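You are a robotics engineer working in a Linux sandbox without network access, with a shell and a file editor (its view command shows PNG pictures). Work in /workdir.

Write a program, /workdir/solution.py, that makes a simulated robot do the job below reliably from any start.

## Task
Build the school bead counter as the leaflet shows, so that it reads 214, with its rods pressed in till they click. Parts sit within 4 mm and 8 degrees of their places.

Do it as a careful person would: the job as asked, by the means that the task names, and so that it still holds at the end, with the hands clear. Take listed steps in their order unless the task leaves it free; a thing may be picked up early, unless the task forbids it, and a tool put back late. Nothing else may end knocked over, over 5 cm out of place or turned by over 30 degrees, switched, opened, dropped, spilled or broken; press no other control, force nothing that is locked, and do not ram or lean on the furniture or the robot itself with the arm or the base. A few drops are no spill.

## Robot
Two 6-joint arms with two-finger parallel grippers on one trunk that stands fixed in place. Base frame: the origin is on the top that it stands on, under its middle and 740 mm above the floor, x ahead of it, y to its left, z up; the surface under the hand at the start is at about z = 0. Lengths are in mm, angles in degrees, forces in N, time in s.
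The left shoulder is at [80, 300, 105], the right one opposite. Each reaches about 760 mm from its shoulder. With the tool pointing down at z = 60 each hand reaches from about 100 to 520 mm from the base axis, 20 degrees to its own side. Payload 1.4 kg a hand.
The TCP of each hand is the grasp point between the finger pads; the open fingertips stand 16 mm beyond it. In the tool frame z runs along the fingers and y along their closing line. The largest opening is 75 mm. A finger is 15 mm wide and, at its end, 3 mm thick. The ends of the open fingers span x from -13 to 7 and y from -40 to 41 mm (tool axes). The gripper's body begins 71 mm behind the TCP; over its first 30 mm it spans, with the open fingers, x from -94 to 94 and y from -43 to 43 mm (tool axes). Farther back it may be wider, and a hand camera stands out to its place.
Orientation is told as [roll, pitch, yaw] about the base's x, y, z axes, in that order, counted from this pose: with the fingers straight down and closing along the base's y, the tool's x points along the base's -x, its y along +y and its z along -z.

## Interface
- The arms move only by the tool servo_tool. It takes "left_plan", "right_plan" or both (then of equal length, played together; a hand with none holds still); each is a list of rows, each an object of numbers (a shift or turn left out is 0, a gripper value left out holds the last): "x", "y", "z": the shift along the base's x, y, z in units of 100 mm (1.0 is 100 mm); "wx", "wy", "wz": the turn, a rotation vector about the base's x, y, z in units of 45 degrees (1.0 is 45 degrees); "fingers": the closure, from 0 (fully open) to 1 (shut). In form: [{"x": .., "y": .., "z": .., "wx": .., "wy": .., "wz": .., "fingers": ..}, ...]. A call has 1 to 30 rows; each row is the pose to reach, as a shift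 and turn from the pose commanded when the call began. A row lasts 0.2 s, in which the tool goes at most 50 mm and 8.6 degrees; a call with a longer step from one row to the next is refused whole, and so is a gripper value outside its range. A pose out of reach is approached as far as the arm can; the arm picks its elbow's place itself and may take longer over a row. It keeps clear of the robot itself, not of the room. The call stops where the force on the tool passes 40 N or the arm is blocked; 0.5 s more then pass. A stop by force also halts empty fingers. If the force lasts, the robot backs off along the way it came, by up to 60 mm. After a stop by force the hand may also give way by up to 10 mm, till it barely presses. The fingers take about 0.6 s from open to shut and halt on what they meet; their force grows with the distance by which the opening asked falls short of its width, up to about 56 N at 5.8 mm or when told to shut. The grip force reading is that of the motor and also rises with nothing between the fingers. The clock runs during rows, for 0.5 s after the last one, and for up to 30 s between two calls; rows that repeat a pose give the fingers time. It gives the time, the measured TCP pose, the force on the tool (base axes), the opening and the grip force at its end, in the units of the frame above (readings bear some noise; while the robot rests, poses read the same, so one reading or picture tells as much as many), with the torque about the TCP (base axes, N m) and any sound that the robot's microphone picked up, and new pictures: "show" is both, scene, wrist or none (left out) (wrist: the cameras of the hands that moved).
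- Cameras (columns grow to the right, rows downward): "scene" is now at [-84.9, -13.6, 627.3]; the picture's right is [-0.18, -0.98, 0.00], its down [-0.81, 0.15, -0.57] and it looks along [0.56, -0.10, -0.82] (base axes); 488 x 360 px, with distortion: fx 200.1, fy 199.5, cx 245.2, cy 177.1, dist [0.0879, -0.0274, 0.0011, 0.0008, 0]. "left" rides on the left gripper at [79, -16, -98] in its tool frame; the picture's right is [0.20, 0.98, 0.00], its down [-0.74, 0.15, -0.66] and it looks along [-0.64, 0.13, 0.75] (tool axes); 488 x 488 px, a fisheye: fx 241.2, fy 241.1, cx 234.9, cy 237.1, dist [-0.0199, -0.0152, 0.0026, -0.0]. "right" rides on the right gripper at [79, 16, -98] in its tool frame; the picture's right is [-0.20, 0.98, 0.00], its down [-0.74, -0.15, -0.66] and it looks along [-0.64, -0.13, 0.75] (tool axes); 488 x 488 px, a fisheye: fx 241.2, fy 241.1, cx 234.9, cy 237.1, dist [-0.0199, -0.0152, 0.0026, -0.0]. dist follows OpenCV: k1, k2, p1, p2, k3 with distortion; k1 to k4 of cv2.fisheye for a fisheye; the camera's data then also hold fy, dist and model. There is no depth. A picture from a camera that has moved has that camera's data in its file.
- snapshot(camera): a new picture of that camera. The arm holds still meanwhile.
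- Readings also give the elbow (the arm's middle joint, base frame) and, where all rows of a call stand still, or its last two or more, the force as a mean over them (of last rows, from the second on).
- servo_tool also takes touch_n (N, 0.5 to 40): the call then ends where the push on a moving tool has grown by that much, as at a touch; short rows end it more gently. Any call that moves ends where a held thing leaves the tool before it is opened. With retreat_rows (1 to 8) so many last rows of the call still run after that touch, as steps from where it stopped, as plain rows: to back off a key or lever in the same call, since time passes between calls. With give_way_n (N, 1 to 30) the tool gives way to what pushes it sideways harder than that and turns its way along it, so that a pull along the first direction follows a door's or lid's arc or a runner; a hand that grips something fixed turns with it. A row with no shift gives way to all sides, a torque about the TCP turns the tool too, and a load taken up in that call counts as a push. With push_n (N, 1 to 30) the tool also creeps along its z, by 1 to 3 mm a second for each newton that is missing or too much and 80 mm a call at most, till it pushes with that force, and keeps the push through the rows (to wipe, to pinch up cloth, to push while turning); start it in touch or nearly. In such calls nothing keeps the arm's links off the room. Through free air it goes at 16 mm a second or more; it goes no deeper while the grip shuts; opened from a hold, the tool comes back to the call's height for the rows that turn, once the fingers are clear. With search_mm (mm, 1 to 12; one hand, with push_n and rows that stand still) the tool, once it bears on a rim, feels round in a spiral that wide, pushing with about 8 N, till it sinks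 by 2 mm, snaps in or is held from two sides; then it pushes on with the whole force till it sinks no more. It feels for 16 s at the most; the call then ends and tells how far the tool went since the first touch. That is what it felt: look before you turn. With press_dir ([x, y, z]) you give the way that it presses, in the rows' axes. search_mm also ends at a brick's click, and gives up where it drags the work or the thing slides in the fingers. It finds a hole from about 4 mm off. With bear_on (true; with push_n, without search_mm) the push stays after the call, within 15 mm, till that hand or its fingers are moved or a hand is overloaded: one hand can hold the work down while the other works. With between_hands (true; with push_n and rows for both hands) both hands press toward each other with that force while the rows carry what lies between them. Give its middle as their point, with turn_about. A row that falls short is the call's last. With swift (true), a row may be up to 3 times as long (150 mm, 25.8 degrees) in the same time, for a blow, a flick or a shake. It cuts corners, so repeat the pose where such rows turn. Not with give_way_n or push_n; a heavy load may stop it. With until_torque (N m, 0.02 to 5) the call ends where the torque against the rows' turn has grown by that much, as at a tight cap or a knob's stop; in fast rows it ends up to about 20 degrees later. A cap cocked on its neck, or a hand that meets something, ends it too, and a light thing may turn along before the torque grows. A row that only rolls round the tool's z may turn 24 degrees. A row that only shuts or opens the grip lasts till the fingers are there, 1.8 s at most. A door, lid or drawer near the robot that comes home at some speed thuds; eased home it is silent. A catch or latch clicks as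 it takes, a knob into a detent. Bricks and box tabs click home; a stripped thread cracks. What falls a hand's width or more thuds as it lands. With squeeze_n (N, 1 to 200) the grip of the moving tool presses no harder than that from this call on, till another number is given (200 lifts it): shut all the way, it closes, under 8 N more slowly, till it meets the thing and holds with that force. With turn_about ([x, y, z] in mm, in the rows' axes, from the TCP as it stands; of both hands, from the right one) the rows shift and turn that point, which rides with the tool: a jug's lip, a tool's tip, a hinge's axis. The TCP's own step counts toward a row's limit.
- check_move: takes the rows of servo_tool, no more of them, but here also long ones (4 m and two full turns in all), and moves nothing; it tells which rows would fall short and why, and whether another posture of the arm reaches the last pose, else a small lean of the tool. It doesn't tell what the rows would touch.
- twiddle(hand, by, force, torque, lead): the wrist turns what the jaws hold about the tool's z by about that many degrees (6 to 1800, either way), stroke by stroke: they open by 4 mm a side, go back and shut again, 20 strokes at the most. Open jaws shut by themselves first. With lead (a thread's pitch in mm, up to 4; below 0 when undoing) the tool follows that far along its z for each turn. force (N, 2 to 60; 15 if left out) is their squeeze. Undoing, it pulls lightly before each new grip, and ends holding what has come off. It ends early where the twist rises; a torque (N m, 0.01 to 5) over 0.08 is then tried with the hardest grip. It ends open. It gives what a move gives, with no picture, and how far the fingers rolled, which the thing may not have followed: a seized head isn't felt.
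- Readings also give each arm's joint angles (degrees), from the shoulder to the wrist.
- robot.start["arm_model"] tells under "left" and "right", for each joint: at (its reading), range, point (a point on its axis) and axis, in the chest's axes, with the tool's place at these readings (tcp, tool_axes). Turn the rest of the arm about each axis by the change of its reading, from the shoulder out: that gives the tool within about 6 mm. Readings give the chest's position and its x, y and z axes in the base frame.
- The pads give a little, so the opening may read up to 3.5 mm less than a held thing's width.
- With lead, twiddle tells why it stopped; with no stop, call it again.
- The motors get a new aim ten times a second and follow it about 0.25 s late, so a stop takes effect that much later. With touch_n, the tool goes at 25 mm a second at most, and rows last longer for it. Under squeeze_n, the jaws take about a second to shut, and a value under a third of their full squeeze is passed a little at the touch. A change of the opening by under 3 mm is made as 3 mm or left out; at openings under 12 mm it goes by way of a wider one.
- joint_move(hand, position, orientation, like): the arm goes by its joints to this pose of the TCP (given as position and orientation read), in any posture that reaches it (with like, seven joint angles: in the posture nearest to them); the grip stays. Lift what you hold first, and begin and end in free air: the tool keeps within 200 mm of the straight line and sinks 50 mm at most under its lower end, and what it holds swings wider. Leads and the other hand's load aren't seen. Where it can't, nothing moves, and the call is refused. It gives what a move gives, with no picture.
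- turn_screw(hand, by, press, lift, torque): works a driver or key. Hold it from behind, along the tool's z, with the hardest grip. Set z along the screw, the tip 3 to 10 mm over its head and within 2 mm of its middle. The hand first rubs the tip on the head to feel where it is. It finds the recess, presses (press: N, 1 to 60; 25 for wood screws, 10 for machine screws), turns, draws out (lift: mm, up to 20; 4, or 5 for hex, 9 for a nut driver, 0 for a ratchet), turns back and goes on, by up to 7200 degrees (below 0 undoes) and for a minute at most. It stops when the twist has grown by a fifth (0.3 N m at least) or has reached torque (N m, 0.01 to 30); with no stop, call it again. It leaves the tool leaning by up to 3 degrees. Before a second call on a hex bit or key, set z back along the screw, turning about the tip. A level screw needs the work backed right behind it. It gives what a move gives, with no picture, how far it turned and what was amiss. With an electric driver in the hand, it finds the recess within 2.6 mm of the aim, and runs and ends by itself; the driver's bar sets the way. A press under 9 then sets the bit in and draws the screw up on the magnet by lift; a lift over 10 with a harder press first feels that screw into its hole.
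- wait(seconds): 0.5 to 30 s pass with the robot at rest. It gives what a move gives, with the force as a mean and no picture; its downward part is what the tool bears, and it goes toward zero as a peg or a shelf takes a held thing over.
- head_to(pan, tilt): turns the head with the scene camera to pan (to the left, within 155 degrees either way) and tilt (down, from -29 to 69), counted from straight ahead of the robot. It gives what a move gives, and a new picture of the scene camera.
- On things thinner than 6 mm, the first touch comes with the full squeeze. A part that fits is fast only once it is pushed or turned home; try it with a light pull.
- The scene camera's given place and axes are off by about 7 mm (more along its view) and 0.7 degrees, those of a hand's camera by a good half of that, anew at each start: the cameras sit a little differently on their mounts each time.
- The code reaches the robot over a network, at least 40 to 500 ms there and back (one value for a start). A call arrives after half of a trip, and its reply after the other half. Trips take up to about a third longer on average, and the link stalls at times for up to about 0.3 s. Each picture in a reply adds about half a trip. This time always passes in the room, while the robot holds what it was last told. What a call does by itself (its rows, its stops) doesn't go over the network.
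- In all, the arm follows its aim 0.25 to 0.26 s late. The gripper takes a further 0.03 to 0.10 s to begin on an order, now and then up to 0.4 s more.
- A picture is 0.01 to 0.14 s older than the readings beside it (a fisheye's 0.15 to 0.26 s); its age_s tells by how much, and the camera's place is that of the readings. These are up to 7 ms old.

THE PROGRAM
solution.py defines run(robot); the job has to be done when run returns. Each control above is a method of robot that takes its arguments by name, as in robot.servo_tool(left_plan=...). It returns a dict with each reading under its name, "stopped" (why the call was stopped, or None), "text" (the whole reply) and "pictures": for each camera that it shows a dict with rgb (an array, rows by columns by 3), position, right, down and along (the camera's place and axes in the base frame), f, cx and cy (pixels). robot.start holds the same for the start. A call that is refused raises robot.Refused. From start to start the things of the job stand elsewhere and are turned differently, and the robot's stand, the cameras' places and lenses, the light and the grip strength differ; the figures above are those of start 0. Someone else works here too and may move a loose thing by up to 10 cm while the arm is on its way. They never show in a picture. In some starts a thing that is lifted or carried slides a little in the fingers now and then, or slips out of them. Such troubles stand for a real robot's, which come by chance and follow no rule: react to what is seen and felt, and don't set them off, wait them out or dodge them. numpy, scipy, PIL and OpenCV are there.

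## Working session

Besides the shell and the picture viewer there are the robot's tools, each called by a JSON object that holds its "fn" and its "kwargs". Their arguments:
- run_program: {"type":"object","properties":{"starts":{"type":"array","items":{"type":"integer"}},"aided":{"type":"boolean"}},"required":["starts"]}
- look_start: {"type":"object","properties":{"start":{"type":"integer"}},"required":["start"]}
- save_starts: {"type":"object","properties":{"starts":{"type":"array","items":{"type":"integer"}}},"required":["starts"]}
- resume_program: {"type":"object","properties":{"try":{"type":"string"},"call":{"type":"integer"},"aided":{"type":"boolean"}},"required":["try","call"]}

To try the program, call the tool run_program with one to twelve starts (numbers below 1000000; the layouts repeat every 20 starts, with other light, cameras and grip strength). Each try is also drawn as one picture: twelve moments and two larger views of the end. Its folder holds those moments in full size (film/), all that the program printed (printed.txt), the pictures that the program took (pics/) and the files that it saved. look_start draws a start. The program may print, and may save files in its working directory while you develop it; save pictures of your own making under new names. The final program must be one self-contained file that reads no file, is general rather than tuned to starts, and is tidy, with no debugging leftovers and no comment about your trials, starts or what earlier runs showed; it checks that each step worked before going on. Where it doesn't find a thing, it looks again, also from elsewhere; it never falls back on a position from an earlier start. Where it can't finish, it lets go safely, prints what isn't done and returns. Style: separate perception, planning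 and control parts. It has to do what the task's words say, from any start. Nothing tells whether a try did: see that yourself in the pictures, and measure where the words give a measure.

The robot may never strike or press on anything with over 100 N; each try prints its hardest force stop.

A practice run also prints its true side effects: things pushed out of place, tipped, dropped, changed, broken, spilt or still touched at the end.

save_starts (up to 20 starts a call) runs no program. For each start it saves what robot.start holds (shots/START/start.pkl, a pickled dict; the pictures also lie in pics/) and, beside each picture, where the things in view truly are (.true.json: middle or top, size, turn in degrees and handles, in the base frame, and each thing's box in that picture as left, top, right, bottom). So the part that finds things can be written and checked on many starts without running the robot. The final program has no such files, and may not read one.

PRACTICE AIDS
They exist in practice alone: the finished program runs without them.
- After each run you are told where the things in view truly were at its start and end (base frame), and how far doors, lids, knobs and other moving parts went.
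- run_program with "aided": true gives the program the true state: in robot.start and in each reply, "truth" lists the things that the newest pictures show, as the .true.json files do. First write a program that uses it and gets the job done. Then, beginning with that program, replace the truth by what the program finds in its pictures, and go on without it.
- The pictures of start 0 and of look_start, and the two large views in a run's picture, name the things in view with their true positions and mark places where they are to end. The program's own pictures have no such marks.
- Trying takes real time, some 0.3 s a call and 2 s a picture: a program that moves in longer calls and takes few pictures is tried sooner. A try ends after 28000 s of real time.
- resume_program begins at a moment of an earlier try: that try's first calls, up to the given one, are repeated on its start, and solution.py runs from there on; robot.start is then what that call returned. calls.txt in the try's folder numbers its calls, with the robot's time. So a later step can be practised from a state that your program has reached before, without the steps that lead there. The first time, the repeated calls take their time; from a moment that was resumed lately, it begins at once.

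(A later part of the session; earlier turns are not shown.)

{"fn": "run_program", "kwargs": {"starts": [68,69,70,71,72,73,74,75], "aided": true}}

```text
start 68: the program ran to its end; ended at 665 s after 419 calls; force stops 0; side effects: red bead is still touched; picture: runs/019_start68/film.png
truly, at the start (base frame, mm): bead counter base middle [212.0, -121.0, 15.0], turned 172.0 degrees; red bead middle [177.0, 184.0, 7.0], turned 75.0 degrees; red bead middle [235.0, 52.0, 11.0], turned -90.0 degrees; yellow bead middle [235.0, 100.0, 11.0], turned -90.0 degrees; green bead middle [170.0, 120.0, 7.0], turned -26.0 degrees; green bead middle [308.0, 161.0, 11.0], turned 83.0 degrees; green bead middle [291.0, 76.0, 11.0], turned -90.0 degrees; green bead middle [291.0, 28.0, 11.0], turned -90.0 degrees; blue top rail middle [241.0, -390.0, 13.0], turned -90.0 degrees; wooden counter rod middle [313.0, -335.0, 81.0], turned -90.0 degrees; wooden counter rod middle [313.0, -390.0, 81.0], turned -90.0 degrees; wooden counter rod middle [313.0, -445.0, 81.0], turned -90.0 degrees; teal t-shirt middle [327.0, 369.0, 37.0], its own corners (two of the hem, then the upper outer ends) [[327.0, 289.0, 2.0], [316.0, 363.0, 1.0], [421.0, 418.0, 1.0], [244.0, 315.0, 1.0]], the middle of its top edge [341.0, 453.0, 5.0], 19% lying open; white rod tray middle [273.0, -390.0, 15.0], turned -90.0 degrees; bead counter leaflet middle [571.0, -203.0, 133.0], turned -91.0 degrees; white bead tray middle [263.0, 100.0, 7.0], turned -90.0 degrees
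truly, at the end (base frame, mm): bead counter base middle [212.0, -121.0, 15.0], turned 172.0 degrees; red bead middle [243.0, -47.0, 17.0], turned -148.0 degrees; red bead middle [271.0, -129.0, 37.0], turned -98.0 degrees; yellow bead middle [235.0, 100.0, 11.0], turned -90.0 degrees; green bead middle [170.0, 120.0, 7.0], turned -26.0 degrees; green bead middle [308.0, 161.0, 11.0], turned 82.0 degrees; green bead middle [291.0, 76.0, 11.0], turned -90.0 degrees; green bead middle [291.0, 28.0, 11.0], turned -90.0 degrees; blue top rail middle [241.0, -390.0, 13.0], turned -90.0 degrees; wooden counter rod middle [152.0, -112.0, 85.0], turned 6.0 degrees; wooden counter rod middle [212.0, -121.0, 85.0], turned -23.0 degrees; wooden counter rod middle [272.0, -128.0, 85.0], turned -23.0 degrees; white bead tray middle [263.0, 100.0, 7.0], turned -90.0 degrees; teal t-shirt middle [327.0, 369.0, 37.0], its own corners (two of the hem, then the upper outer ends) [[327.0, 289.0, 2.0], [316.0, 363.0, 1.0], [421.0, 418.0, 1.0], [244.0, 315.0, 1.0]], the middle of its top edge [341.0, 453.0, 5.0], 19% lying open; white rod tray middle [273.0, -390.0, 15.0], turned -90.0 degrees; bead counter leaflet middle [571.0, -203.0, 133.0], turned -91.0 degrees
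[28] FAULT rod lift [ 312.7 -331.1  143.3]
[30] pressing in a rod: fault
[171] FAULT red bead near [ 272.  -125.5  194.9]
[173] threading a red bead: fault
[188] threading a red bead: the fingers have missed the red bead
[200] threading a red bead: the red bead isn't where it was
[240] threading a red bead: the right hand doesn't get to its place
[256] threading a red bead: the right hand doesn't get to its place
[272] threading a red bead: the right hand doesn't get to its place
[288] threading a red bead: the right hand doesn't get to its place
[304] threading a red bead: the right hand doesn't get to its place
[304] Not done: threading a red bead, and the steps after it.
[315] clearing the hands: the right hand doesn't get to its place
[329] clearing the hands: the right hand doesn't get to its place
[344] clearing the hands: the right hand doesn't get to its place
[360] clearing the hands: the right hand doesn't get to its place
[376] clearing the hands: the right hand doesn't get to its place
[392] clearing the hands: the right hand doesn't get to its place
[405] clearing the hands: the right hand doesn't get to its place
[419] clearing the hands: the right hand doesn't get to its place
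[419] Not done: clearing the hands.
calls 420 pics 74 cpu 91

start 69: the program ran to its end; ended at 842 s after 682 calls; force stops 0; side effects: none; picture: runs/019_start69/film.png
truly, at the start (base frame, mm): bead counter base middle [242.0, -103.0, 15.0], turned -36.0 degrees; red bead middle [120.0, 227.0, 7.0], turned 55.0 degrees; red bead middle [185.0, 102.0, 11.0], turned -90.0 degrees; yellow bead middle [185.0, 150.0, 11.0], turned -90.0 degrees; green bead middle [241.0, 222.0, 11.0], turned -90.0 degrees; green bead middle [248.0, 277.0, 7.0], turned 137.0 degrees; green bead middle [241.0, 126.0, 11.0], turned -90.0 degrees; green bead middle [241.0, 78.0, 11.0], turned -90.0 degrees; blue top rail middle [207.0, -334.0, 13.0], turned -77.0 degrees; wooden counter rod middle [263.0, -285.0, 81.0], turned -90.0 degrees; wooden counter rod middle [263.0, -340.0, 81.0], turned -90.0 degrees; wooden counter rod middle [263.0, -395.0, 81.0], turned -90.0 degrees; teal t-shirt middle [277.0, 419.0, 37.0], its own corners (two of the hem, then the upper outer ends) [[277.0, 339.0, 2.0], [266.0, 413.0, 1.0], [371.0, 468.0, 1.0], [194.0, 365.0, 1.0]], the middle of its top edge [291.0, 503.0, 5.0], 19% lying open; white rod tray middle [223.0, -340.0, 15.0], turned -90.0 degrees; bead counter leaflet middle [540.0, -88.0, 133.0], turned -88.0 degrees; white bead tray middle [213.0, 150.0, 7.0], turned -90.0 degrees
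truly, at the end (base frame, mm): bead counter base middle [242.0, -103.0, 15.0], turned -36.0 degrees; red bead middle [193.0, -68.0, 50.0], turned 110.0 degrees; yellow bead middle [241.0, -103.0, 37.0], turned -142.0 degrees; green bead middle [290.0, -138.0, 76.0], turned 69.0 degrees; green bead middle [291.0, -138.0, 37.0], turned 100.0 degrees; blue top rail middle [240.0, -102.0, 159.0], turned 143.0 degrees; wooden counter rod middle [193.0, -67.0, 85.0], turned -36.0 degrees; wooden counter rod middle [241.0, -102.0, 85.0], turned -20.0 degrees; wooden counter rod middle [290.0, -138.0, 85.0], turned -21.0 degrees; teal t-shirt middle [277.0, 419.0, 37.0], its own corners (two of the hem, then the upper outer ends) [[277.0, 339.0, 2.0], [266.0, 413.0, 1.0], [371.0, 468.0, 1.0], [194.0, 365.0, 1.0]], the middle of its top edge [291.0, 503.0, 5.0], 19% lying open; blue shorts middle [282.0, -609.0, 32.0], its own corners (two of the hem, then the upper outer ends) [[246.0, -648.0, 1.0], [362.0, -622.0, 1.0], [316.0, -574.0, 4.0], [284.0, -551.0, 1.0]], the middle of its top edge [311.0, -505.0, 20.0], 23% lying open; white rod tray middle [223.0, -340.0, 15.0], turned -90.0 degrees; sealed plug carton middle [578.0, 525.0, 45.0], turned -84.0 degrees; white bead tray middle [213.0, 150.0, 7.0], turned -90.0 degrees; sealed clamp carton middle [568.0, -725.0, 55.0], turned -99.0 degrees
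[69] FAULT weak
[72] pressing in a rod: the rod hasn't clicked
[94] pressing in a rod: the rod hasn't clicked
[307] threading a red bead: the right hand doesn't get to its place
[512] FAULT green bead near [ 296.1 -138.7  194.3]
[514] threading a green bead: fault
[643] FAULT rail lift [ 209.6 -334.6   91.4]
[645] setting the rail on: fault
[680] The bead counter is built and reads 214.
calls 683 pics 91 cpu 148

start 70: the program ran to its end; ended at 582 s after 336 calls; force stops 0; side effects: none; picture: runs/019_start70/film.png
truly, at the start (base frame, mm): bead counter base middle [246.0, -182.0, 15.0], turned -4.0 degrees; red bead middle [131.0, 47.0, 7.0], turned 27.0 degrees; red bead middle [185.0, 2.0, 11.0], turned -90.0 degrees; yellow bead middle [250.0, 180.0, 7.0], turned 30.0 degrees; green bead middle [185.0, 185.0, 7.0], turned 10.0 degrees; green bead middle [241.0, 74.0, 11.0], turned -90.0 degrees; green bead middle [241.0, 26.0, 11.0], turned -90.0 degrees; green bead middle [241.0, -22.0, 11.0], turned -90.0 degrees; blue top rail middle [187.0, -422.0, 13.0], turned -91.0 degrees; wooden counter rod middle [261.0, -369.0, 81.0], turned -91.0 degrees; wooden counter rod middle [259.0, -424.0, 81.0], turned -91.0 degrees; wooden counter rod middle [258.0, -479.0, 81.0], turned -91.0 degrees; teal t-shirt middle [277.0, 320.0, 36.0], its own corners (two of the hem, then the upper outer ends) [[277.0, 239.0, 2.0], [266.0, 313.0, 1.0], [371.0, 368.0, 1.0], [194.0, 265.0, 1.0]], the middle of its top edge [291.0, 403.0, 5.0], 19% lying open; bead counter leaflet middle [518.0, -196.0, 133.0], turned -76.0 degrees; sealed plug carton middle [578.0, 425.0, 45.0], turned -84.0 degrees; white rod tray middle [219.0, -423.0, 15.0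], turned -91.0 degrees
truly, at the end (base frame, mm): bead counter base middle [254.0, -198.0, 15.0], turned 6.0 degrees; red bead middle [194.0, -204.0, 50.0], turned -73.0 degrees; red bead middle [194.0, -204.0, 37.0], turned -55.0 degrees; yellow bead middle [254.0, -198.0, 37.0], turned -24.0 degrees; green bead middle [313.0, -192.0, 76.0], turned -31.0 degrees; green bead middle [313.0, -192.0, 63.0], turned -117.0 degrees; green bead middle [314.0, -192.0, 50.0], turned -132.0 degrees; green bead middle [314.0, -192.0, 37.0], turned 138.0 degrees; blue top rail middle [252.0, -197.0, 159.0], turned 7.0 degrees; wooden counter rod middle [193.0, -204.0, 85.0], turned -25.0 degrees; wooden counter rod middle [253.0, -198.0, 85.0], turned -24.0 degrees; wooden counter rod middle [313.0, -192.0, 85.0], turned -12.0 degrees; white rod tray middle [220.0, -423.0, 15.0], turned -91.0 degrees; teal t-shirt middle [277.0, 320.0, 36.0], its own corners (two of the hem, then the upper outer ends) [[277.0, 239.0, 2.0], [266.0, 313.0, 1.0], [371.0, 368.0, 1.0], [194.0, 265.0, 1.0]], the middle of its top edge [291.0, 403.0, 5.0], 19% lying open; blue shorts middle [282.0, -709.0, 32.0], its own corners (two of the hem, then the upper outer ends) [[246.0, -748.0, 1.0], [362.0, -722.0, 1.0], [316.0, -674.0, 4.0], [284.0, -651.0, 1.0]], the middle of its top edge [311.0, -605.0, 20.0], 23% lying open; sealed plug carton middle [578.0, 425.0, 45.0], turned -84.0 degrees
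[34] FAULT weak
[37] pressing in a rod: the rod hasn't clicked
[205] FAULT green bead near [ 308.2 -188.8  191.4]
[207] threading a green bead: fault
[317] FAULT side
[317] setting the rail on: there is no way to put the rail down
[334] The bead counter is built and reads 214.
calls 337 pics 80 cpu 80

start 71: the program ran to its end; ended at 634 s after 367 calls; force stops 0; side effects: none; picture: runs/019_start71/film.png
truly, at the start (base frame, mm): bead counter base middle [247.0, -127.0, 15.0], turned 83.0 degrees; red bead middle [175.0, 140.0, 7.0], turned -85.0 degrees; red bead middle [235.0, 52.0, 11.0], turned -90.0 degrees; yellow bead middle [277.0, 229.0, 7.0], turned 111.0 degrees; green bead middle [291.0, 172.0, 11.0], turned -90.0 degrees; green bead middle [221.0, 231.0, 7.0], turned 107.0 degrees; green bead middle [291.0, 76.0, 11.0], turned -90.0 degrees; green bead middle [291.0, 28.0, 11.0], turned -90.0 degrees; blue top rail middle [268.0, -388.0, 13.0], turned -101.0 degrees; wooden counter rod middle [316.0, -334.0, 81.0], turned -95.0 degrees; wooden counter rod middle [311.0, -388.0, 81.0], turned -95.0 degrees; wooden counter rod middle [307.0, -443.0, 81.0], turned -95.0 degrees; teal t-shirt middle [327.0, 369.0, 37.0], its own corners (two of the hem, then the upper outer ends) [[327.0, 289.0, 2.0], [316.0, 363.0, 1.0], [421.0, 418.0, 1.0], [244.0, 315.0, 1.0]], the middle of its top edge [341.0, 453.0, 5.0], 19% lying open; white rod tray middle [272.0, -385.0, 15.0], turned -95.0 degrees; bead counter leaflet middle [558.0, -140.0, 133.0], turned -91.0 degrees; white bead tray middle [263.0, 100.0, 7.0], turned -90.0 degrees
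truly, at the end (base frame, mm): bead counter base middle [247.0, -127.0, 15.0], turned 83.0 degrees; red bead middle [239.0, -187.0, 50.0], turned -46.0 degrees; red bead middle [240.0, -186.0, 37.0], turned -80.0 degrees; yellow bead middle [248.0, -127.0, 37.0], turned 59.0 degrees; green bead middle [254.0, -68.0, 63.0], turned -81.0 degrees; green bead middle [255.0, -68.0, 76.0], turned 57.0 degrees; green bead middle [254.0, -68.0, 50.0], turned -66.0 degrees; green bead middle [254.0, -68.0, 37.0], turned -81.0 degrees; blue top rail middle [248.0, -128.0, 159.0], turned 82.0 degrees; wooden counter rod middle [255.0, -68.0, 85.0], turned -37.0 degrees; wooden counter rod middle [247.0, -128.0, 85.0], turned -36.0 degrees; wooden counter rod middle [240.0, -187.0, 85.0], turned -67.0 degrees; teal t-shirt middle [327.0, 369.0, 37.0], its own corners (two of the hem, then the upper outer ends) [[327.0, 289.0, 2.0], [316.0, 363.0, 1.0], [421.0, 418.0, 1.0], [244.0, 315.0, 1.0]], the middle of its top edge [341.0, 453.0, 5.0], 19% lying open; white rod tray middle [272.0, -384.0, 15.0], turned -95.0 degrees; blue shorts middle [332.0, -659.0, 32.0], its own corners (two of the hem, then the upper outer ends) [[296.0, -698.0, 1.0], [412.0, -672.0, 1.0], [366.0, -624.0, 4.0], [334.0, -601.0, 1.0]], the middle of its top edge [361.0, -555.0, 20.0], 23% lying open; sealed plug carton middle [628.0, 475.0, 45.0], turned -84.0 degrees
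[90] FAULT rod lift [ 307.8 -433.1  158.8]
[92] pressing in a rod: fault
[129] threading a red bead: the red bead lies otherwise than planned
[298] FAULT green bead over [249.1 -62.2 169.5]
[300] threading a green bead: fault
[344] FAULT side
[344] setting the rail on: there is no way to put the rail down
[364] The bead counter is built and reads 214.
calls 368 pics 82 cpu 83

start 72: the program ran to its end; ended at 584 s after 404 calls; force stops 0; side effects: none; picture: runs/019_start72/film.png
truly, at the start (base frame, mm): bead counter base middle [190.0, -168.0, 15.0], turned 22.0 degrees; red bead middle [235.0, 148.0, 11.0], turned -90.0 degrees; red bead middle [235.0, 52.0, 11.0], turned -90.0 degrees; yellow bead middle [303.0, 138.0, 11.0], turned 159.0 degrees; green bead middle [301.0, 234.0, 7.0], turned -57.0 degrees; green bead middle [178.0, 122.0, 7.0], turned -177.0 degrees; green bead middle [291.0, 76.0, 11.0], turned -90.0 degrees; green bead middle [291.0, 28.0, 11.0], turned -90.0 degrees; blue top rail middle [264.0, -370.0, 13.0], turned -88.0 degrees; wooden counter rod middle [317.0, -326.0, 81.0], turned -97.0 degrees; wooden counter rod middle [310.0, -380.0, 81.0], turned -97.0 degrees; wooden counter rod middle [303.0, -435.0, 81.0], turned -97.0 degrees; teal t-shirt middle [327.0, 369.0, 37.0], its own corners (two of the hem, then the upper outer ends) [[327.0, 289.0, 2.0], [316.0, 363.0, 1.0], [421.0, 418.0, 1.0], [244.0, 315.0, 1.0]], the middle of its top edge [341.0, 453.0, 5.0], 19% lying open; white rod tray middle [271.0, -375.0, 15.0], turned -97.0 degrees; bead counter leaflet middle [578.0, -145.0, 133.0], turned -101.0 degrees; white bead tray middle [263.0, 100.0, 7.0], turned -90.0 degrees
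truly, at the end (base frame, mm): bead counter base middle [190.0, -168.0, 15.0], turned 22.0 degrees; red bead middle [135.0, -191.0, 50.0], turned -38.0 degrees; red bead middle [134.0, -191.0, 37.0], turned -82.0 degrees; yellow bead middle [190.0, -168.0, 37.0], turned 93.0 degrees; green bead middle [246.0, -146.0, 76.0], turned 160.0 degrees; green bead middle [246.0, -146.0, 63.0], turned 108.0 degrees; green bead middle [246.0, -146.0, 50.0], turned -67.0 degrees; green bead middle [246.0, -146.0, 37.0], turned -114.0 degrees; blue top rail middle [192.0, -167.0, 159.0], turned 23.0 degrees; wooden counter rod middle [247.0, -145.0, 85.0], turned -53.0 degrees; wooden counter rod middle [191.0, -168.0, 85.0], turned -23.0 degrees; wooden counter rod middle [135.0, -191.0, 85.0], turned 18.0 degrees; teal t-shirt middle [327.0, 369.0, 37.0], its own corners (two of the hem, then the upper outer ends) [[327.0, 289.0, 2.0], [316.0, 363.0, 1.0], [421.0, 418.0, 1.0], [244.0, 315.0, 1.0]], the middle of its top edge [341.0, 453.0, 5.0], 19% lying open; white rod tray middle [271.0, -375.0, 15.0], turned -97.0 degrees; blue shorts middle [332.0, -659.0, 32.0], its own corners (two of the hem, then the upper outer ends) [[296.0, -698.0, 1.0], [412.0, -672.0, 1.0], [366.0, -624.0, 4.0], [334.0, -601.0, 1.0]], the middle of its top edge [361.0, -555.0, 20.0], 23% lying open; sealed plug carton middle [628.0, 475.0, 45.0], turned -84.0 degrees
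[86] FAULT rod lift [ 300.6 -422.4  128. ]
[88] pressing in a rod: fault
[156] threading a red bead: the red bead lies otherwise than planned
[240] FAULT green bead near [ 239.5 -133.4  193. ]
[242] threading a green bead: fault
[384] FAULT side
[384] setting the rail on: there is no way to put the rail down
[401] The bead counter is built and reads 214.
calls 405 pics 83 cpu 85

start 73: the program ran to its end; ended at 459 s after 242 calls; force stops 0; side effects: none; picture: runs/019_start73/film.png
truly, at the start (base frame, mm): bead counter base middle [285.0, -204.0, 15.0], turned 41.0 degrees; red bead middle [201.0, 182.0, 7.0], turned -5.0 degrees; red bead middle [235.0, 2.0, 11.0], turned -90.0 degrees; yellow bead middle [235.0, 50.0, 11.0], turned -90.0 degrees; green bead middle [166.0, 73.0, 7.0], turned -50.0 degrees; green bead middle [298.0, 184.0, 7.0], turned -89.0 degrees; green bead middle [291.0, 26.0, 11.0], turned -90.0 degrees; green bead middle [291.0, -22.0, 11.0], turned -90.0 degrees; blue top rail middle [234.0, -435.0, 13.0], turned -87.0 degrees; wooden counter rod middle [303.0, -376.0, 81.0], turned -87.0 degrees; wooden counter rod middle [306.0, -431.0, 81.0], turned -87.0 degrees; wooden counter rod middle [309.0, -486.0, 81.0], turned -87.0 degrees; teal t-shirt middle [327.0, 320.0, 36.0], its own corners (two of the hem, then the upper outer ends) [[327.0, 239.0, 2.0], [316.0, 313.0, 1.0], [421.0, 368.0, 1.0], [244.0, 265.0, 1.0]], the middle of its top edge [341.0, 403.0, 5.0], 19% lying open; blue shorts middle [332.0, -709.0, 32.0], its own corners (two of the hem, then the upper outer ends) [[296.0, -748.0, 1.0], [412.0, -722.0, 1.0], [366.0, -674.0, 4.0], [334.0, -651.0, 1.0]], the middle of its top edge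 [361.0, -605.0, 20.0], 23% lying open; white rod tray middle [266.0, -433.0, 15.0], turned -87.0 degrees; sealed plug carton middle [628.0, 425.0, 45.0], turned -84.0 degrees
truly, at the end (base frame, mm): bead counter base middle [285.0, -204.0, 15.0], turned 41.0 degrees; red bead middle [201.0, 182.0, 7.0], turned -5.0 degrees; red bead middle [235.0, 2.0, 11.0], turned -90.0 degrees; yellow bead middle [235.0, 50.0, 11.0], turned -90.0 degrees; green bead middle [166.0, 73.0, 7.0], turned -50.0 degrees; green bead middle [298.0, 184.0, 7.0], turned -89.0 degrees; green bead middle [291.0, 26.0, 11.0], turned -90.0 degrees; green bead middle [291.0, -22.0, 11.0], turned -90.0 degrees; blue top rail middle [235.0, -435.0, 13.0], turned -87.0 degrees; wooden counter rod middle [330.0, -164.0, 85.0], turned -49.0 degrees; wooden counter rod middle [285.0, -204.0, 85.0], turned -34.0 degrees; wooden counter rod middle [296.0, -463.0, 95.0], turned -89.0 degrees; white rod tray middle [267.0, -433.0, 15.0], turned -87.0 degrees; teal t-shirt middle [327.0, 320.0, 36.0], its own corners (two of the hem, then the upper outer ends) [[327.0, 239.0, 2.0], [316.0, 313.0, 1.0], [421.0, 368.0, 1.0], [244.0, 265.0, 1.0]], the middle of its top edge [341.0, 403.0, 5.0], 19% lying open; blue shorts middle [332.0, -709.0, 32.0], its own corners (two of the hem, then the upper outer ends) [[296.0, -748.0, 1.0], [412.0, -722.0, 1.0], [366.0, -674.0, 4.0], [334.0, -651.0, 1.0]], the middle of its top edge [361.0, -605.0, 20.0], 23% lying open; sealed plug carton middle [628.0, 425.0, 45.0], turned -84.0 degrees
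[86] FAULT rod lift [ 315.5 -487.8  145. ]
[88] pressing in a rod: fault
[112] pressing in a rod: the fingers have missed the rod
[123] pressing in a rod: the rod isn't to be found
[145] pressing in a rod: the rod tray isn't where it was
[160] pressing in a rod: the fingers have missed the rod
[194] pressing in a rod: the rod isn't to be found
[229] pressing in a rod: the rod isn't to be found
[240] pressing in a rod: the rod isn't to be found
[240] Not done: pressing in a rod, and the steps after it.
calls 243 pics 80 cpu 101

start 74: the program ran to its end; ended at 412 s after 279 calls; force stops 0; side effects: none; picture: runs/019_start74/film.png
truly, at the start (base frame, mm): bead counter base middle [282.0, -141.0, 15.0], turned -87.0 degrees; red bead middle [235.0, 148.0, 11.0], turned -90.0 degrees; red bead middle [235.0, 52.0, 11.0], turned -90.0 degrees; yellow bead middle [178.0, 176.0, 7.0], turned 161.0 degrees; green bead middle [291.0, 172.0, 11.0], turned -90.0 degrees; green bead middle [291.0, 124.0, 11.0], turned -90.0 degrees; green bead middle [291.0, 76.0, 11.0], turned -90.0 degrees; green bead middle [291.0, 28.0, 11.0], turned -90.0 degrees; blue top rail middle [244.0, -398.0, 13.0], turned -88.0 degrees; wooden counter rod middle [314.0, -340.0, 81.0], turned -88.0 degrees; wooden counter rod middle [316.0, -395.0, 81.0], turned -88.0 degrees; wooden counter rod middle [318.0, -450.0, 81.0], turned -88.0 degrees; teal t-shirt middle [327.0, 369.0, 37.0], its own corners (two of the hem, then the upper outer ends) [[327.0, 289.0, 2.0], [316.0, 363.0, 1.0], [421.0, 418.0, 1.0], [244.0, 315.0, 1.0]], the middle of its top edge [341.0, 453.0, 5.0], 19% lying open; white rod tray middle [276.0, -397.0, 15.0], turned -88.0 degrees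; bead counter leaflet middle [617.0, -149.0, 133.0], turned -88.0 degrees; white bead tray middle [263.0, 100.0, 7.0], turned -90.0 degrees
truly, at the end (base frame, mm): bead counter base middle [282.0, -141.0, 15.0], turned -87.0 degrees; red bead middle [235.0, 148.0, 11.0], turned -90.0 degrees; red bead middle [235.0, 52.0, 11.0], turned -90.0 degrees; yellow bead middle [178.0, 176.0, 7.0], turned 161.0 degrees; green bead middle [291.0, 172.0, 11.0], turned -90.0 degrees; green bead middle [291.0, 124.0, 11.0], turned -90.0 degrees; green bead middle [291.0, 76.0, 11.0], turned -90.0 degrees; green bead middle [291.0, 28.0, 11.0], turned -90.0 degrees; blue top rail middle [210.0, -401.0, 13.0], turned -80.0 degrees; wooden counter rod middle [268.0, -359.0, 33.0], turned -41.0 degrees; wooden counter rod middle [306.0, -390.0, 81.0], turned -84.0 degrees; wooden counter rod middle [311.0, -444.0, 81.0], turned -84.0 degrees; teal t-shirt middle [327.0, 369.0, 37.0], its own corners (two of the hem, then the upper outer ends) [[327.0, 289.0, 2.0], [316.0, 363.0, 1.0], [421.0, 418.0, 1.0], [244.0, 315.0, 1.0]], the middle of its top edge [341.0, 453.0, 5.0], 19% lying open; white rod tray middle [266.0, -394.0, 15.0], turned -84.0 degrees; blue shorts middle [332.0, -659.0, 32.0], its own corners (two of the hem, then the upper outer ends) [[296.0, -698.0, 1.0], [412.0, -672.0, 1.0], [366.0, -624.0, 4.0], [334.0, -601.0, 1.0]], the middle of its top edge [361.0, -555.0, 20.0], 23% lying open; sealed plug carton middle [628.0, 475.0, 45.0], turned -84.0 degrees
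[27] FAULT rod lift [ 298.7 -346.5  143.7]
[29] pressing in a rod: fault
[42] pressing in a rod: the rod lies otherwise than planned
[63] pressing in a rod: the right hand doesn't get to its place
[69] pressing in a rod: the base isn't where it was
[80] pressing in a rod: the right hand doesn't get to its place
[88] pressing in a rod: the right hand doesn't get to its place
[97] pressing in a rod: the right hand doesn't get to its place
[206] pressing in a rod: the rod doesn't go in
[206] Not done: pressing in a rod, and the steps after it.
[216] clearing the hands: the right hand doesn't get to its place
[245] clearing the hands: the right hand doesn't get to its place
calls 280 pics 45 cpu 60

start 75: the program ran to its end; ended at 597 s after 402 calls; force stops 0; side effects: none; picture: runs/019_start75/film.png
truly, at the start (base frame, mm): bead counter base middle [240.0, -86.0, 15.0], turned 173.0 degrees; red bead middle [187.0, 226.0, 7.0], turned 143.0 degrees; red bead middle [235.0, 52.0, 11.0], turned -90.0 degrees; yellow bead middle [168.0, 98.0, 7.0], turned 140.0 degrees; green bead middle [259.0, 239.0, 7.0], turned 99.0 degrees; green bead middle [291.0, 124.0, 11.0], turned -90.0 degrees; green bead middle [291.0, 76.0, 11.0], turned -90.0 degrees; green bead middle [291.0, 28.0, 11.0], turned -90.0 degrees; blue top rail middle [237.0, -399.0, 13.0], turned -85.0 degrees; wooden counter rod middle [304.0, -338.0, 81.0], turned -85.0 degrees; wooden counter rod middle [309.0, -393.0, 81.0], turned -85.0 degrees; wooden counter rod middle [314.0, -448.0, 81.0], turned -85.0 degrees; teal t-shirt middle [327.0, 369.0, 37.0], its own corners (two of the hem, then the upper outer ends) [[327.0, 289.0, 2.0], [316.0, 363.0, 1.0], [421.0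, 418.0, 1.0], [244.0, 315.0, 1.0]], the middle of its top edge [341.0, 453.0, 5.0], 19% lying open; bead counter leaflet middle [560.0, -242.0, 133.0], turned -90.0 degrees; white rod tray middle [269.0, -396.0, 15.0], turned -85.0 degrees; white bead tray middle [263.0, 100.0, 7.0], turned -90.0 degrees
truly, at the end (base frame, mm): bead counter base middle [240.0, -86.0, 15.0], turned 173.0 degrees; red bead middle [300.0, -92.0, 50.0], turned 90.0 degrees; red bead middle [299.0, -92.0, 37.0], turned -138.0 degrees; yellow bead middle [240.0, -86.0, 37.0], turned 87.0 degrees; green bead middle [180.0, -80.0, 76.0], turned 75.0 degrees; green bead middle [181.0, -80.0, 63.0], turned -52.0 degrees; green bead middle [180.0, -80.0, 50.0], turned -66.0 degrees; green bead middle [181.0, -79.0, 37.0], turned -67.0 degrees; blue top rail middle [238.0, -85.0, 159.0], turned -5.0 degrees; wooden counter rod middle [180.0, -79.0, 85.0], turned -7.0 degrees; wooden counter rod middle [240.0, -85.0, 85.0], turned -6.0 degrees; wooden counter rod middle [299.0, -92.0, 85.0], turned -22.0 degrees; white rod tray middle [266.0, -406.0, 15.0], turned -86.0 degrees; teal t-shirt middle [327.0, 369.0, 37.0], its own corners (two of the hem, then the upper outer ends) [[327.0, 289.0, 2.0], [316.0, 363.0, 1.0], [421.0, 418.0, 1.0], [244.0, 315.0, 1.0]], the middle of its top edge [341.0, 453.0, 5.0], 19% lying open; blue shorts middle [332.0, -659.0, 32.0], its own corners (two of the hem, then the upper outer ends) [[296.0, -698.0, 1.0], [412.0, -672.0, 1.0], [366.0, -624.0, 4.0], [334.0, -601.0, 1.0]], the middle of its top edge [361.0, -555.0, 20.0], 23% lying open; bead counter leaflet middle [560.0, -242.0, 133.0], turned -90.0 degrees
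[66] FAULT weak
[69] pressing in a rod: the rod hasn't clicked
[122] threading a red bead: the red bead lies otherwise than planned
[132] threading a red bead: the red bead lies otherwise than planned
[332] FAULT green bead near [185.1 -82.8 201.6]
[334] threading a green bead: fault
[351] FAULT side
[364] setting the rail on: fault
[399] The bead counter is built and reads 214.
calls 403 pics 86 cpu 95
```

```bash
cd /workdir; awk -F'[][ ]' '$2>=160 && $2<=275' runs/019_start68/trace.txt | cut -c1-240
```

```text
[162 253s] look B90/r81/r81/R89 bt82 R48 Y!33 Y88 G96 G83 G92 G96 | R [180.2 188.3   6.5] e[ 3.2  4.3 -0.5]
[165 257s] look B88/r79/r78/R82 bt87 R58 Y46 G60 G48 G86 | R [180.1 188.3   6.5] e[ 3.1  4.3 -0.5]
[167 261s] grasped 32.2 [ 1.4  0.  16.1] [-23.9  -0.  -52.1]
[168 261s] chosen Stance r [ 268. -130.  182.] L24 d-3 m22 26.3 None rejected 0
[171 269s] look R*93 B95/r92/r82/r84/R99 bt98 Y98 G90 G96 G99 G99 | B [ 211.6 -116.9   15. ] e[-0.4  4.1  0. ] | R [ 272.  -125.5  194.9] e[ 3.   4.5 -2.1] held [-0.2 -0.1 -2.  -0.1 -0.6  0. ]
[171 269s] PRINT FAULT red bead near [ 272.  -125.5  194.9]
[172 273s] HEARD thud STOP None
[173 274s] PRINT threading a red bead: fault
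[177 276s] overview [('B', [212.0, -117.0]), ('bt', [265.0, 104.0]), ('rt', [272.0, -386.0]), ('RL', [240.0, -385.0]), ('Y', [237.0, 103.0]), ('G', [172.0, 124.0]), ('G', [310.0, 163.0]), ('G', [293.0, 78.0]), ('G', [292.0, 31.0])]
[178 280s] lookout r [ 228. -230.  215.] L21 d-0 m6 at [ 272.5 -210.7    6.5]
[179 280s] look B96/r93/r88/r81/R99 bt92 rt78/H99 RL99 R!0 R!0 Y99 G88 G96 G83 R!0 R!0 R52 R50 R52 | R [ 266.  -205.5    6.5] e[  5.    5.5 -10.5] tilt 0 roll 0 lost False true ([261.0, -211.0, 17.0], 90, [-7.0, 41.0])
[180 280s] chosen Grip r [ 263. -210.   19.] L25 d36 m31 80.5 [10.0] rejected 0
[180 280s] PICK red bead r [ 263. -210.   19.] L25 d36 m31 o 50
[183 289s] look B99/r94/r90/R99 bt99 rt99/H99 RL99 R!6 R!44 Y99 G90 G96 R50 R56 R50 | R [ 269.2 -198.4    6.5] e[  8.2  12.6 -10.5] tilt 0 roll 0 lost False true ([261.0, -211.0, 17.0], 90, [-7.0, 41.0])
[185 292s] look B98/r88/r89/R99 bt99 rt99 R!29 R56 Y!21 Y!0 G77 G99 | R [ 266.  -199.9   11.9] e[ 5.  11.1 -5.1] tilt 2 roll 0 lost False true ([261.0, -211.0, 17.0], 90, [-7.0, 41.0])
[188 298s] PRINT threading a red bead: the fingers have missed the red bead
[192 302s] overview [('B', [212.0, -116.0]), ('bt', [265.0, 105.0]), ('rt', [272.0, -385.0]), ('RL', [240.0, -385.0]), ('Y', [237.0, 103.0]), ('G', [172.0, 125.0]), ('G', [310.0, 164.0]), ('G', [293.0, 79.0]), ('G', [292.0, 31.0])]
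[193 309s] lookout r [ 222. -209.  216.] L27 d-38 m6 at [ 271.  -216.8    6.5]
[194 309s] look B99/r96/r95/R99 rt99/H99 RL99 R!0 R!0 G94 G92 R!0 R!0 R52 R56 R52 | R [ 266.5 -213.1    6.5] e[  6.5   1.9 -10.5] tilt 0 roll 0 lost False true ([260.0, -215.0, 17.0], 90, [-7.0, 41.0])
[195 309s] chosen Grip r [ 263. -214.   19.] L15 d-8 m37 83.0 [10.0] rejected 0
[195 309s] PICK red bead r [ 263. -214.   19.] L15 d-8 m37 o 50
[198 317s] look B99/r90/r92/R99 rt99/H99 RL99 R!12 R52 G87 G87 G99 | R [ 265.3 -208.8    7.2] e[ 5.3  6.2 -9.8] tilt 1 roll 0 lost False true ([260.0, -215.0, 17.0], 90, [-7.0, 41.0])
[200 320s] look B99/r99/r96/R95 rt99/H99 RL98 R!21 R!44 R!0 G99 G99 R!0 R!42 R50 | R [ 265.  -208.7    7. ] e[  5.    6.3 -10. ] tilt 1 roll 0 lost True true ([260.0, -215.0, 17.0], 90, [-7.0, 41.0])
[200 320s] PRINT threading a red bead: the red bead isn't where it was
[204 326s] overview [('B', [212.0, -116.0]), ('bt', [265.0, 105.0]), ('rt', [273.0, -385.0]), ('RL', [240.0, -385.0]), ('Y', [237.0, 103.0]), ('G', [172.0, 125.0]), ('G', [310.0, 164.0]), ('G', [293.0, 79.0]), ('G', [292.0, 31.0])]
[205 328s] lookout r [ 270. -216.  214.] L19 d-15 m8 at [ 271.  -216.8    6.5]
[206 328s] look B96/r94/r78/R99 bt96 rt87/H99 RL99 R!0 R!0 G99 G99 R!0 R!0 R!35 R!35 | R [ 271.  -216.8    6.5] e[ 11.   -1.8 -10.5] tilt 0 roll 0 lost True true ([260.0, -215.0, 17.0], 90, [-7.0, 41.0])
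[207 332s] lookout r [ 184. -218.  218.] L28 d0 m7 at [ 181.  -216.8    6.5]
[208 332s] look B99/r92/r91/r92/R99 rt67/H99 RL94 R!0 R!0 Y99 G98 G96 G98 R!0 R!0 R!44 R!42 | R [ 270.9 -216.7    6.5] e[ 10.9  -1.7 -10.5] tilt 0 roll 0 lost True true ([260.0, -215.0, 17.0], 90, [-7.0, 41.0])
[209 337s] lookout r [ 289. -211.  216.] L20 d18 m8 at [ 330. -180.    0.]
[210 337s] look B96/r89/r88/r82/R99 bt97 rt99/H99 RL89 R!0 R!0 Y94 G94 G99 G94 R!0 R!0 R!29 R!29 | R [ 270.9 -216.7    6.5] e[ 10.9  -1.7 -10.5] tilt 0 roll 0 lost True true ([260.0, -215.0, 17.0], 90, [-7.0, 41.0])
[213 351s] lookout l [ 163. -128.  216.] L27 d-0 m11 at [ 170. -180.    0.]
[214 351s] look B99/r92/r95/r92/R99 rt80/H99 RL96 R!0 R!0 R!0 R!0 R81 R92 R81 | R [ 266.7 -219.6    6.5] e[  6.7  -4.6 -10.5] tilt 0 roll 0 lost False true ([260.0, -215.0, 17.0], 90, [-7.0, 41.0])
[217 362s] chosen Grip r [ 262. -218.   19.] L20 d-37 m34 79.8 [10.0] rejected 0
[217 362s] PICK red bead r [ 262. -218.   19.] L20 d-37 m34 o 50
[220 370s] look B99/r96/r82/R88 rt99/H99 RL99 R!12 R73 | R [ 267.1 -214.8    7.4] e[ 7.1  0.2 -9.6] tilt 1 roll 0 lost False true ([260.0, -215.0, 17.0], 90, [-7.0, 41.0])
[222 372s] look B99/r99/r99/R91 rt99/H98 RL98 R!42 R73 | R [ 263.  -213.2   10.9] e[ 3.   1.8 -6.1] tilt 2 roll 0 lost False true ([260.0, -215.0, 17.0], 90, [-7.0, 41.0])
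[225 377s] grasped 34.1 [-1.1 -0.  13.3] [-19.5   0.  -53.9]
[226 377s] chosen Stance r [ 270. -129.  179.] L20 d13 m17 25.0 None rejected 0
[229 384s] look R*71 R*73 B93/r89/r71/r88/R99 bt97 Y92 G98 G99 G99 G99 | B [ 212.4 -116.3   15. ] e[0.4 4.7 0. ] | R [ 275.  -127.9  194.9] e[ 4.   7.1 -5.1] held [ 0.6 -0.5 -0.9 -0.1 -1.7  0. ]
[231 387s] look R*69 R*69 B92/r88/r71/r85/R99 bt98 Y92 G99 G99 G99 G99 | B [ 212.2 -116.3   15. ] e[0.2 4.7 0. ] | R [ 273.9 -125.6  186.9] e[ 3.9  6.4 -4.1] held [ 0.7 -0.6 -1.2 -0.1 -2.   0. ]
[233 389s] look R*69 R*69 B96/r91/r85/r84/R99 bt99 Y96 G99 G99 G99 G99 | B [ 212.4 -116.3   15. ] e[0.4 4.7 0. ] | R [ 273.4 -126.   172.1] e[ 3.4  6.  -4.9] held [ 0.8 -0.6 -1.3 -0.2 -2.1  0.1]
[240 397s] PRINT threading a red bead: the right hand doesn't get to its place
[244 400s] chosen Stance r [ 270. -126.  178.] L17 d-18 m15 24.9 None rejected 0
[246 404s] look R*73 R*73 B97/r90/r83/R99 bt94 rt!57/H99 rt!52/H99 rt!57/H99 RL99 Y90 G94 G96 G99 G99 | B [ 212.3 -116.3   15. ] e[0.3 4.7 0. ] | R [ 273.1 -124.5  194.1] e[ 4.1  4.5 -3.9] held [ 0.9 -0.7 -1.4 -0.2 -2.1  0.1]
[248 407s] look R*77 R*75 B97/r92/r84/R99 bt98 rt!42/H99 rt!50/H99 rt!46/H99 RL99 Y96 G88 G98 G99 G99 | B [ 212.4 -116.3   15. ] e[0.4 4.7 0. ] | R [ 273.8 -124.8  182.8] e[ 4.8  4.2 -4.2] held [ 1.  -0.7 -1.5 -0.2 -2.3  0.1]
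[250 410s] look R*71 R*71 B97/r94/r82/R99 bt97 rt!57/H99 rt!48/H99 rt!57/H99 RL99 Y98 G99 G99 G99 G99 | B [ 212.3 -116.3   15. ] e[0.3 4.7 0. ] | R [ 273.  -123.3  172.3] e[ 4.   3.7 -4.7] held [ 1.1 -0.6 -1.6 -0.2 -2.4  0.1]
[256 419s] PRINT threading a red bead: the right hand doesn't get to its place
[260 422s] chosen Stance r [ 271. -127.  178.] L17 d27 m13 23.7 None rejected 0
[262 426s] look R*65 R*67 B91/r88/r67/r85/R99 bt95 Y94 G99 G99 G99 G99 | B [ 212.4 -116.5   15. ] e[0.4 4.5 0. ] | R [ 273.1 -124.2  193.4] e[ 3.1  6.8 -4.6] held [ 1.1 -0.6 -1.6 -0.2 -2.6  0.1]
[264 428s] look R*69 R*67 B94/r86/r76/r88/R99 bt97 Y96 G98 G93 G98 G96 | B [ 212.5 -116.5   15. ] e[0.5 4.5 0. ] | R [ 273.1 -124.2  185. ] e[ 3.1  6.8 -4. ] held [ 1.1 -0.6 -1.7 -0.2 -2.7  0.1]
[267 431s] look R*67 R*67 B95/r93/r74/r89/R99 bt92 Y94 G96 G98 G96 G96 | B [ 212.4 -116.5   15. ] e[0.4 4.5 0. ] | R [ 273.7 -124.9  172.7] e[ 2.7  6.1 -4.3] held [ 1.2 -0.6 -1.8 -0.3 -2.7  0.1]
[272 438s] PRINT threading a red bead: the right hand doesn't get to its place
```

```bash
cd /workdir; awk -F'[][ ]' '$2>=60 && $2<=330' runs/019_start69/trace.txt | grep -v "^\[[0-9]* [0-9]*s\] look" | cut -c1-200 | head -90
```

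```text
[68 114s] unsettled [-0.1 -1.1  0.1] 0.2 F [0.1 0.3 0.3]
[69 116s] push 0 rest [-1.  -0.1  5.2] F [-0.5  0.3  3.5] w 8.6
[69 116s] entered [ 0.6 -0.5 -7.8]
[69 116s] PRINT FAULT weak
[72 120s] PRINT pressing in a rod: the rod hasn't clicked
[76 122s] overview [('B', [247.0, -105.0]), ('bt', [221.0, 147.0]), ('rt', [226.0, -341.0]), ('RL', [210.0, -335.0]), ('R', [129.0, 225.0]), ('R', [192.0, 100.0]), ('Y', [193.0, 147.0]), ('G', [250.0,
[79 126s] chosen Grip r [ 248. -107.  137.] L12 d-23 m20 72.4 [10.0] rejected 0
[79 126s] PICK rod r [ 248. -107.  137.] L12 d-23 m20 o 34
[85 137s] grasped 8.6 [ 6.8  0.  43.9] [-12.8   0.  -55.8]
[86 139s] push 17.0 rest [ 0.8 -1.1 -1.3] F [-0.3  0.4 15.2] w 8.6
[88 143s] push 25.0 rest [ 0.7 -1.5 -2.4] F [-0.2 -0.7 21. ] w 8.6
[90 148s] push 33.0 rest [-0.9 -2.  -6.3] F [ 0.9 -0.8 24.3] w 8.6
[94 154s] PRINT pressing in a rod: the rod hasn't clicked
[98 156s] overview [('B', [247.0, -105.0]), ('bt', [221.0, 148.0]), ('rt', [227.0, -341.0]), ('RL', [211.0, -335.0]), ('R', [129.0, 226.0]), ('R', [192.0, 100.0]), ('Y', [193.0, 148.0]), ('G', [249.0,
[101 162s] chosen Grip r [ 248. -106.  136.] L13 d38 m18 70.4 [10.0] rejected 0
[101 162s] PICK rod r [ 248. -106.  136.] L13 d38 m18 o 34
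[109 174s] grasped 8.6 [ 7.3  0.  43.6] [-12.4  -0.  -55.9]
[110 176s] HEARD snap STOP None
[110 176s] push 17.0 rest [ 0.1 -0.6 -0.8] F [-1.1 -0.8 14.3] w 8.6
[114 181s] == pressing in a rod
[115 181s] chosen Grip r [ 265. -394.  125.] L13 d-6 m23 75.2 [10.0] rejected 0
[115 181s] PICK rod r [ 265. -394.  125.] L13 d-6 m23 o 34
[123 195s] grasped 8.6 [ 8.9  0.  43.6] [-13.3  -0.  -55.7]
[124 195s] chosen Stance r [ 295. -141.  149.] L13 d5 m19 26.2 None rejected 0
[136 214s] push 0 rest [-0.3 -0.6  4.9] F [0.4 0.8 4.8] w 8.6
[136 214s] entered [-0.3 -0.1 -8.1]
[137 216s] HEARD snap STOP None
[137 216s] push 17.0 rest [-0.7 -0.5 -2.1] F [ 0.5  0.  14.9] w 8.6
[141 221s] == threading a red bead
[143 229s] chosen Grip l [189. 104.  23.] L20 d12 m35 79.9 [10.0] rejected 0
[143 229s] PICK red bead l [189. 104.  23.] L20 d12 m35 o 50
[151 245s] grasped 32.1 [-0.4 -0.  13.3] [-19.7  -0.  -53.8]
[152 245s] chosen Stance l [198. -65. 179.] L20 d3 m14 26.3 None rejected 0
[167 265s] unsettled [0.3 0.5 0.8] 0.3 F [ 0.5 -1.5  0.8]
[168 267s] push 0 rest [-0.5 -0.5 -2.8] F [ 0.6 -0.2  0.4] w 32.1
[168 267s] entered [  0.3   0.7 -17.9]
[169 269s] push 0 rest [-0.2  0.1 -0.9] F [0.5 0.2 0.1] w 32.1
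[173 274s] == threading a red bead
[183 283s] chosen NoneType None None [10.0] rejected 8
[192 283s] chosen NoneType None None [10.0] rejected 9
[292 283s] chosen NoneType None None [10.0] rejected 100
[295 283s] chosen Grip r [135. 220.  18.] L40 d53 m42 60.5 [3.0] rejected 2
[295 283s] PICK red bead r [135. 220.  18.] L40 d53 m42 o 44
[300 361s] TEXT ["right hand out of reach, approached as far as the arm can: row 2 (row 2: the arm would meet the robot's body; short by 9.0 mm and 0.0 degrees)"]
[300 361s] lag 21.7 0.4 [ 0.8 -1.9 21.6] F [1.8 1.8 0.1]
[301 362s] TEXT ["right hand out of reach, approached as far as the arm can: row 1 (row 1: the arm would meet the robot's body; short by 11.0 mm and 0.0 degrees)"]
[301 362s] lag 20.7 0.1 [ 0.6 -1.9 20.6] F [1.1 0.7 0.1]
[302 363s] TEXT ["right hand out of reach, approached as far as the arm can: row 1 (row 1: the arm would meet the robot's body; short by 11.0 mm and 0.0 degrees)"]
[302 363s] lag 20.7 0.0 [ 0.6 -1.9 20.6] F [ 0.3  0.  -0.7]
[303 364s] TEXT ["right hand out of reach, approached as far as the arm can: row 1 (row 1: the arm would meet the robot's body; short by 10.0 mm and 0.0 degrees)"]
[303 364s] lag 20.6 0.0 [ 0.6 -1.9 20.5] F [-0.9  0.  -0.2]
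[304 365s] TEXT ["right hand out of reach, approached as far as the arm can: row 1 (row 1: the arm would meet the robot's body; short by 11.0 mm and 0.0 degrees)"]
[304 365s] lag 20.6 0.0 [ 0.6 -1.9 20.5] F [ 0.7 -0.1 -0.4]
[305 366s] TEXT ["right hand out of reach, approached as far as the arm can: row 1 (row 1: the arm would meet the robot's body; short by 10.0 mm and 0.0 degrees)"]
[305 366s] lag 20.6 0.0 [ 0.6 -1.9 20.5] F [ 1.2 -0.1 -0.4]
[306 367s] TEXT ["right hand out of reach, approached as far as the arm can: row 1 (row 1: the arm would meet the robot's body; short by 10.0 mm and 0.0 degrees)"]
[306 367s] lag 20.6 0.0 [ 0.6 -2.  20.5] F [ 0.1  0.9 -0.3]
[307 368s] TEXT ["right hand out of reach, approached as far as the arm can: row 1 (row 1: the arm would meet the robot's body; short by 10.0 mm and 0.0 degrees)"]
[307 368s] lag 20.6 0.0 [ 0.6 -2.  20.5] F [ 1.1  0.5 -0.1]
[307 368s] PRINT threading a red bead: the right hand doesn't get to its place
[320 383s] chosen NoneType None None [10.0] rejected 8
[329 383s] chosen NoneType None None [10.0] rejected 9
```

```bash
cd /workdir; grep -n "| B \[" runs/019_start70/trace.txt | sed -E 's/look.*\| B/B/' | cut -c1-70 | awk 'NR%3==0' | head -20;  awk -F'[][ ]' '$2>=30 && $2<=70' runs/019_start70/trace.txt | cut -c1-220
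```

```text
23:[30 71s] B [ 249.2 -184.2   15. ] e[ 3.2 -2.2  0. ] | r [ 188.7 -17
35:[49 100s] B [ 249.5 -184.7   15. ] e[ 3.5 -2.7  0. ]
48:[73 139s] B [ 249.4 -184.7   15. ] e[ 3.4 -2.7  0. ] | r [ 248.  -1
62:[97 178s] B [ 249.4 -184.4   15. ] e[ 3.4 -2.4  0. ] | r [ 311.7 -1
69:[116 205s] B [ 249.4 -184.4   15. ] e[ 3.4 -2.4  0. ]
79:[137 240s] B [ 249.1 -184.9   15. ] e[ 3.1 -2.9  0. ] | R [ 189.1 -
93:[161 283s] B [ 248.8 -185.1   15. ] e[ 2.8 -3.1  0. ] | R [ 188.9 -
107:[185 327s] B [ 248.9 -184.9   15. ] e[ 2.9 -2.9  0. ] | Y [ 249.2 
128:[218 380s] B [ 249.  -184.9   15. ] e[ 3.  -2.9  0. ]
145:[249 438s] B [ 257.  -200.8   15. ] e[ 3.  -2.8  0. ] | G [ 315.4 
159:[272 476s] B [ 257.6 -201.    15. ] e[ 3.6 -3.   0. ] | G [ 316.7 
173:[300 520s] B [ 257.5 -201.1   15. ] e[ 3.5 -3.1  0. ] | G [ 315.6 
211:[327 564s] B [ 257.2 -200.9   15. ] e[ 3.2 -2.9  0. ] | RL [ 256.6
[30 71s] look r*99/t99/t99 B99 bt99 rt99/H99 RL97 R81 R99 G98 G94 G99 | B [ 249.2 -184.2   15. ] e[ 3.2 -2.2  0. ] | r [ 188.7 -179.8  122.5] e[ 2.7 -1.8  0.5] held [-0.3  0.1  0.2 -0.1 -0.2  0. ]
[33 75s] look r*92/t99/t85 B99 bt99 rt86/H99 RL96 R86 R99 G90 G99 G96 G96 | B [ 249.4 -184.5   15. ] e[ 3.4 -2.5  0. ] | r [ 189.7 -179.2  108.1] e[ 3.7 -2.2  0.1] held [-0.3  0.2  0.1 -0.1 -0.3  0. ]
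[34 79s] push 0 rest [-0.8 -0.3  4.7] F [-0.2  0.6  2.6] w 8.7
[34 79s] entered [ 0.1 -0.6 -8.3]
[34 79s] PRINT FAULT weak
[37 83s] PRINT pressing in a rod: the rod hasn't clicked
[41 86s] overview [('B', [249.0, -184.0]), ('bt', [220.0, 48.0]), ('rt', [220.0, -424.0]), ('RL', [188.0, -423.0]), ('R', [138.0, 46.0]), ('R', [191.0, 0.0]), ('Y', [259.0, 178.0]), ('G', [194.0, 184.0]), ('G', [248.0, 7
[42 90s] lookout r [ 152. -214.  216.] L34 d-0 m8 at [ 189.6 -179.3   35. ]
[43 90s] look B95 bt99 rt99/H99 r!13 r!30 r!30 r97 r97 R88 R99 G99 G89 G92 | r [ 190.2 -179.2   92.8] e[ 4.2 -1.2 -3.2] seat [-0.4 -0.2 -1.2  0.2 -0.3  0. ]
[44 90s] chosen Grip r [ 190. -181.  125.] L13 d28 m18 69.9 [10.0] rejected 0
[44 90s] PICK rod r [ 190. -181.  125.] L13 d28 m18 o 34
[47 97s] look B99/r89 bt99 rt99 R85 R99 G91 G80 | B [ 249.4 -184.5   15. ] e[ 3.4 -2.5  0. ]
[49 100s] look B99/r90 bt99 R82 R99 G99 G88 | B [ 249.5 -184.7   15. ] e[ 3.5 -2.7  0. ]
[51 103s] grasped 8.7 [ 6.1 -0.  33.2] [-12.9   0.  -55.8]
[52 106s] HEARD snap STOP None
[52 106s] push 17.0 rest [-0.6 -0.2 -3.8] F [ 0.6 -0.5 12.2] w 8.7
[56 110s] look B99/r89 bt99 R85 R99 G96 G96 | B [ 249.2 -184.8   15. ] e[ 3.2 -2.8  0. ]
[56 110s] == pressing in a rod
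[57 110s] chosen Grip r [ 258. -424.  125.] L13 d-0 m24 75.5 [10.0] rejected 0
[57 110s] PICK rod r [ 258. -424.  125.] L13 d-0 m24 o 34
[60 119s] look rt93/H99/r80/r78 RL98 | rt [ 219.2 -424.3    6.5] e[ 0.2 -1.3 -8.5]
[62 122s] look rt97/H99/r78/r89 RL98 | rt [ 219.4 -424.2    6.5] e[ 0.4 -1.2 -8.5]
[65 126s] grasped 8.7 [ 8.6  0.  43.2] [-12.8   0.  -55.9]
[66 126s] chosen Stance r [ 248. -185.  149.] L13 d-6 m17 26.1 None rejected 0
[69 133s] look r*97/t99/t99 B98/r87 bt99 rt99/H99 RL99 R84 R99 G98 G96 G99 | B [ 249.2 -184.6   15. ] e[ 3.2 -2.6  0. ] | r [ 251.5 -185.4  163.7] e[ 2.5 -2.4 -0.3] held [-0.5  0.  -0.4 -0.  -0.1  0. ]
```

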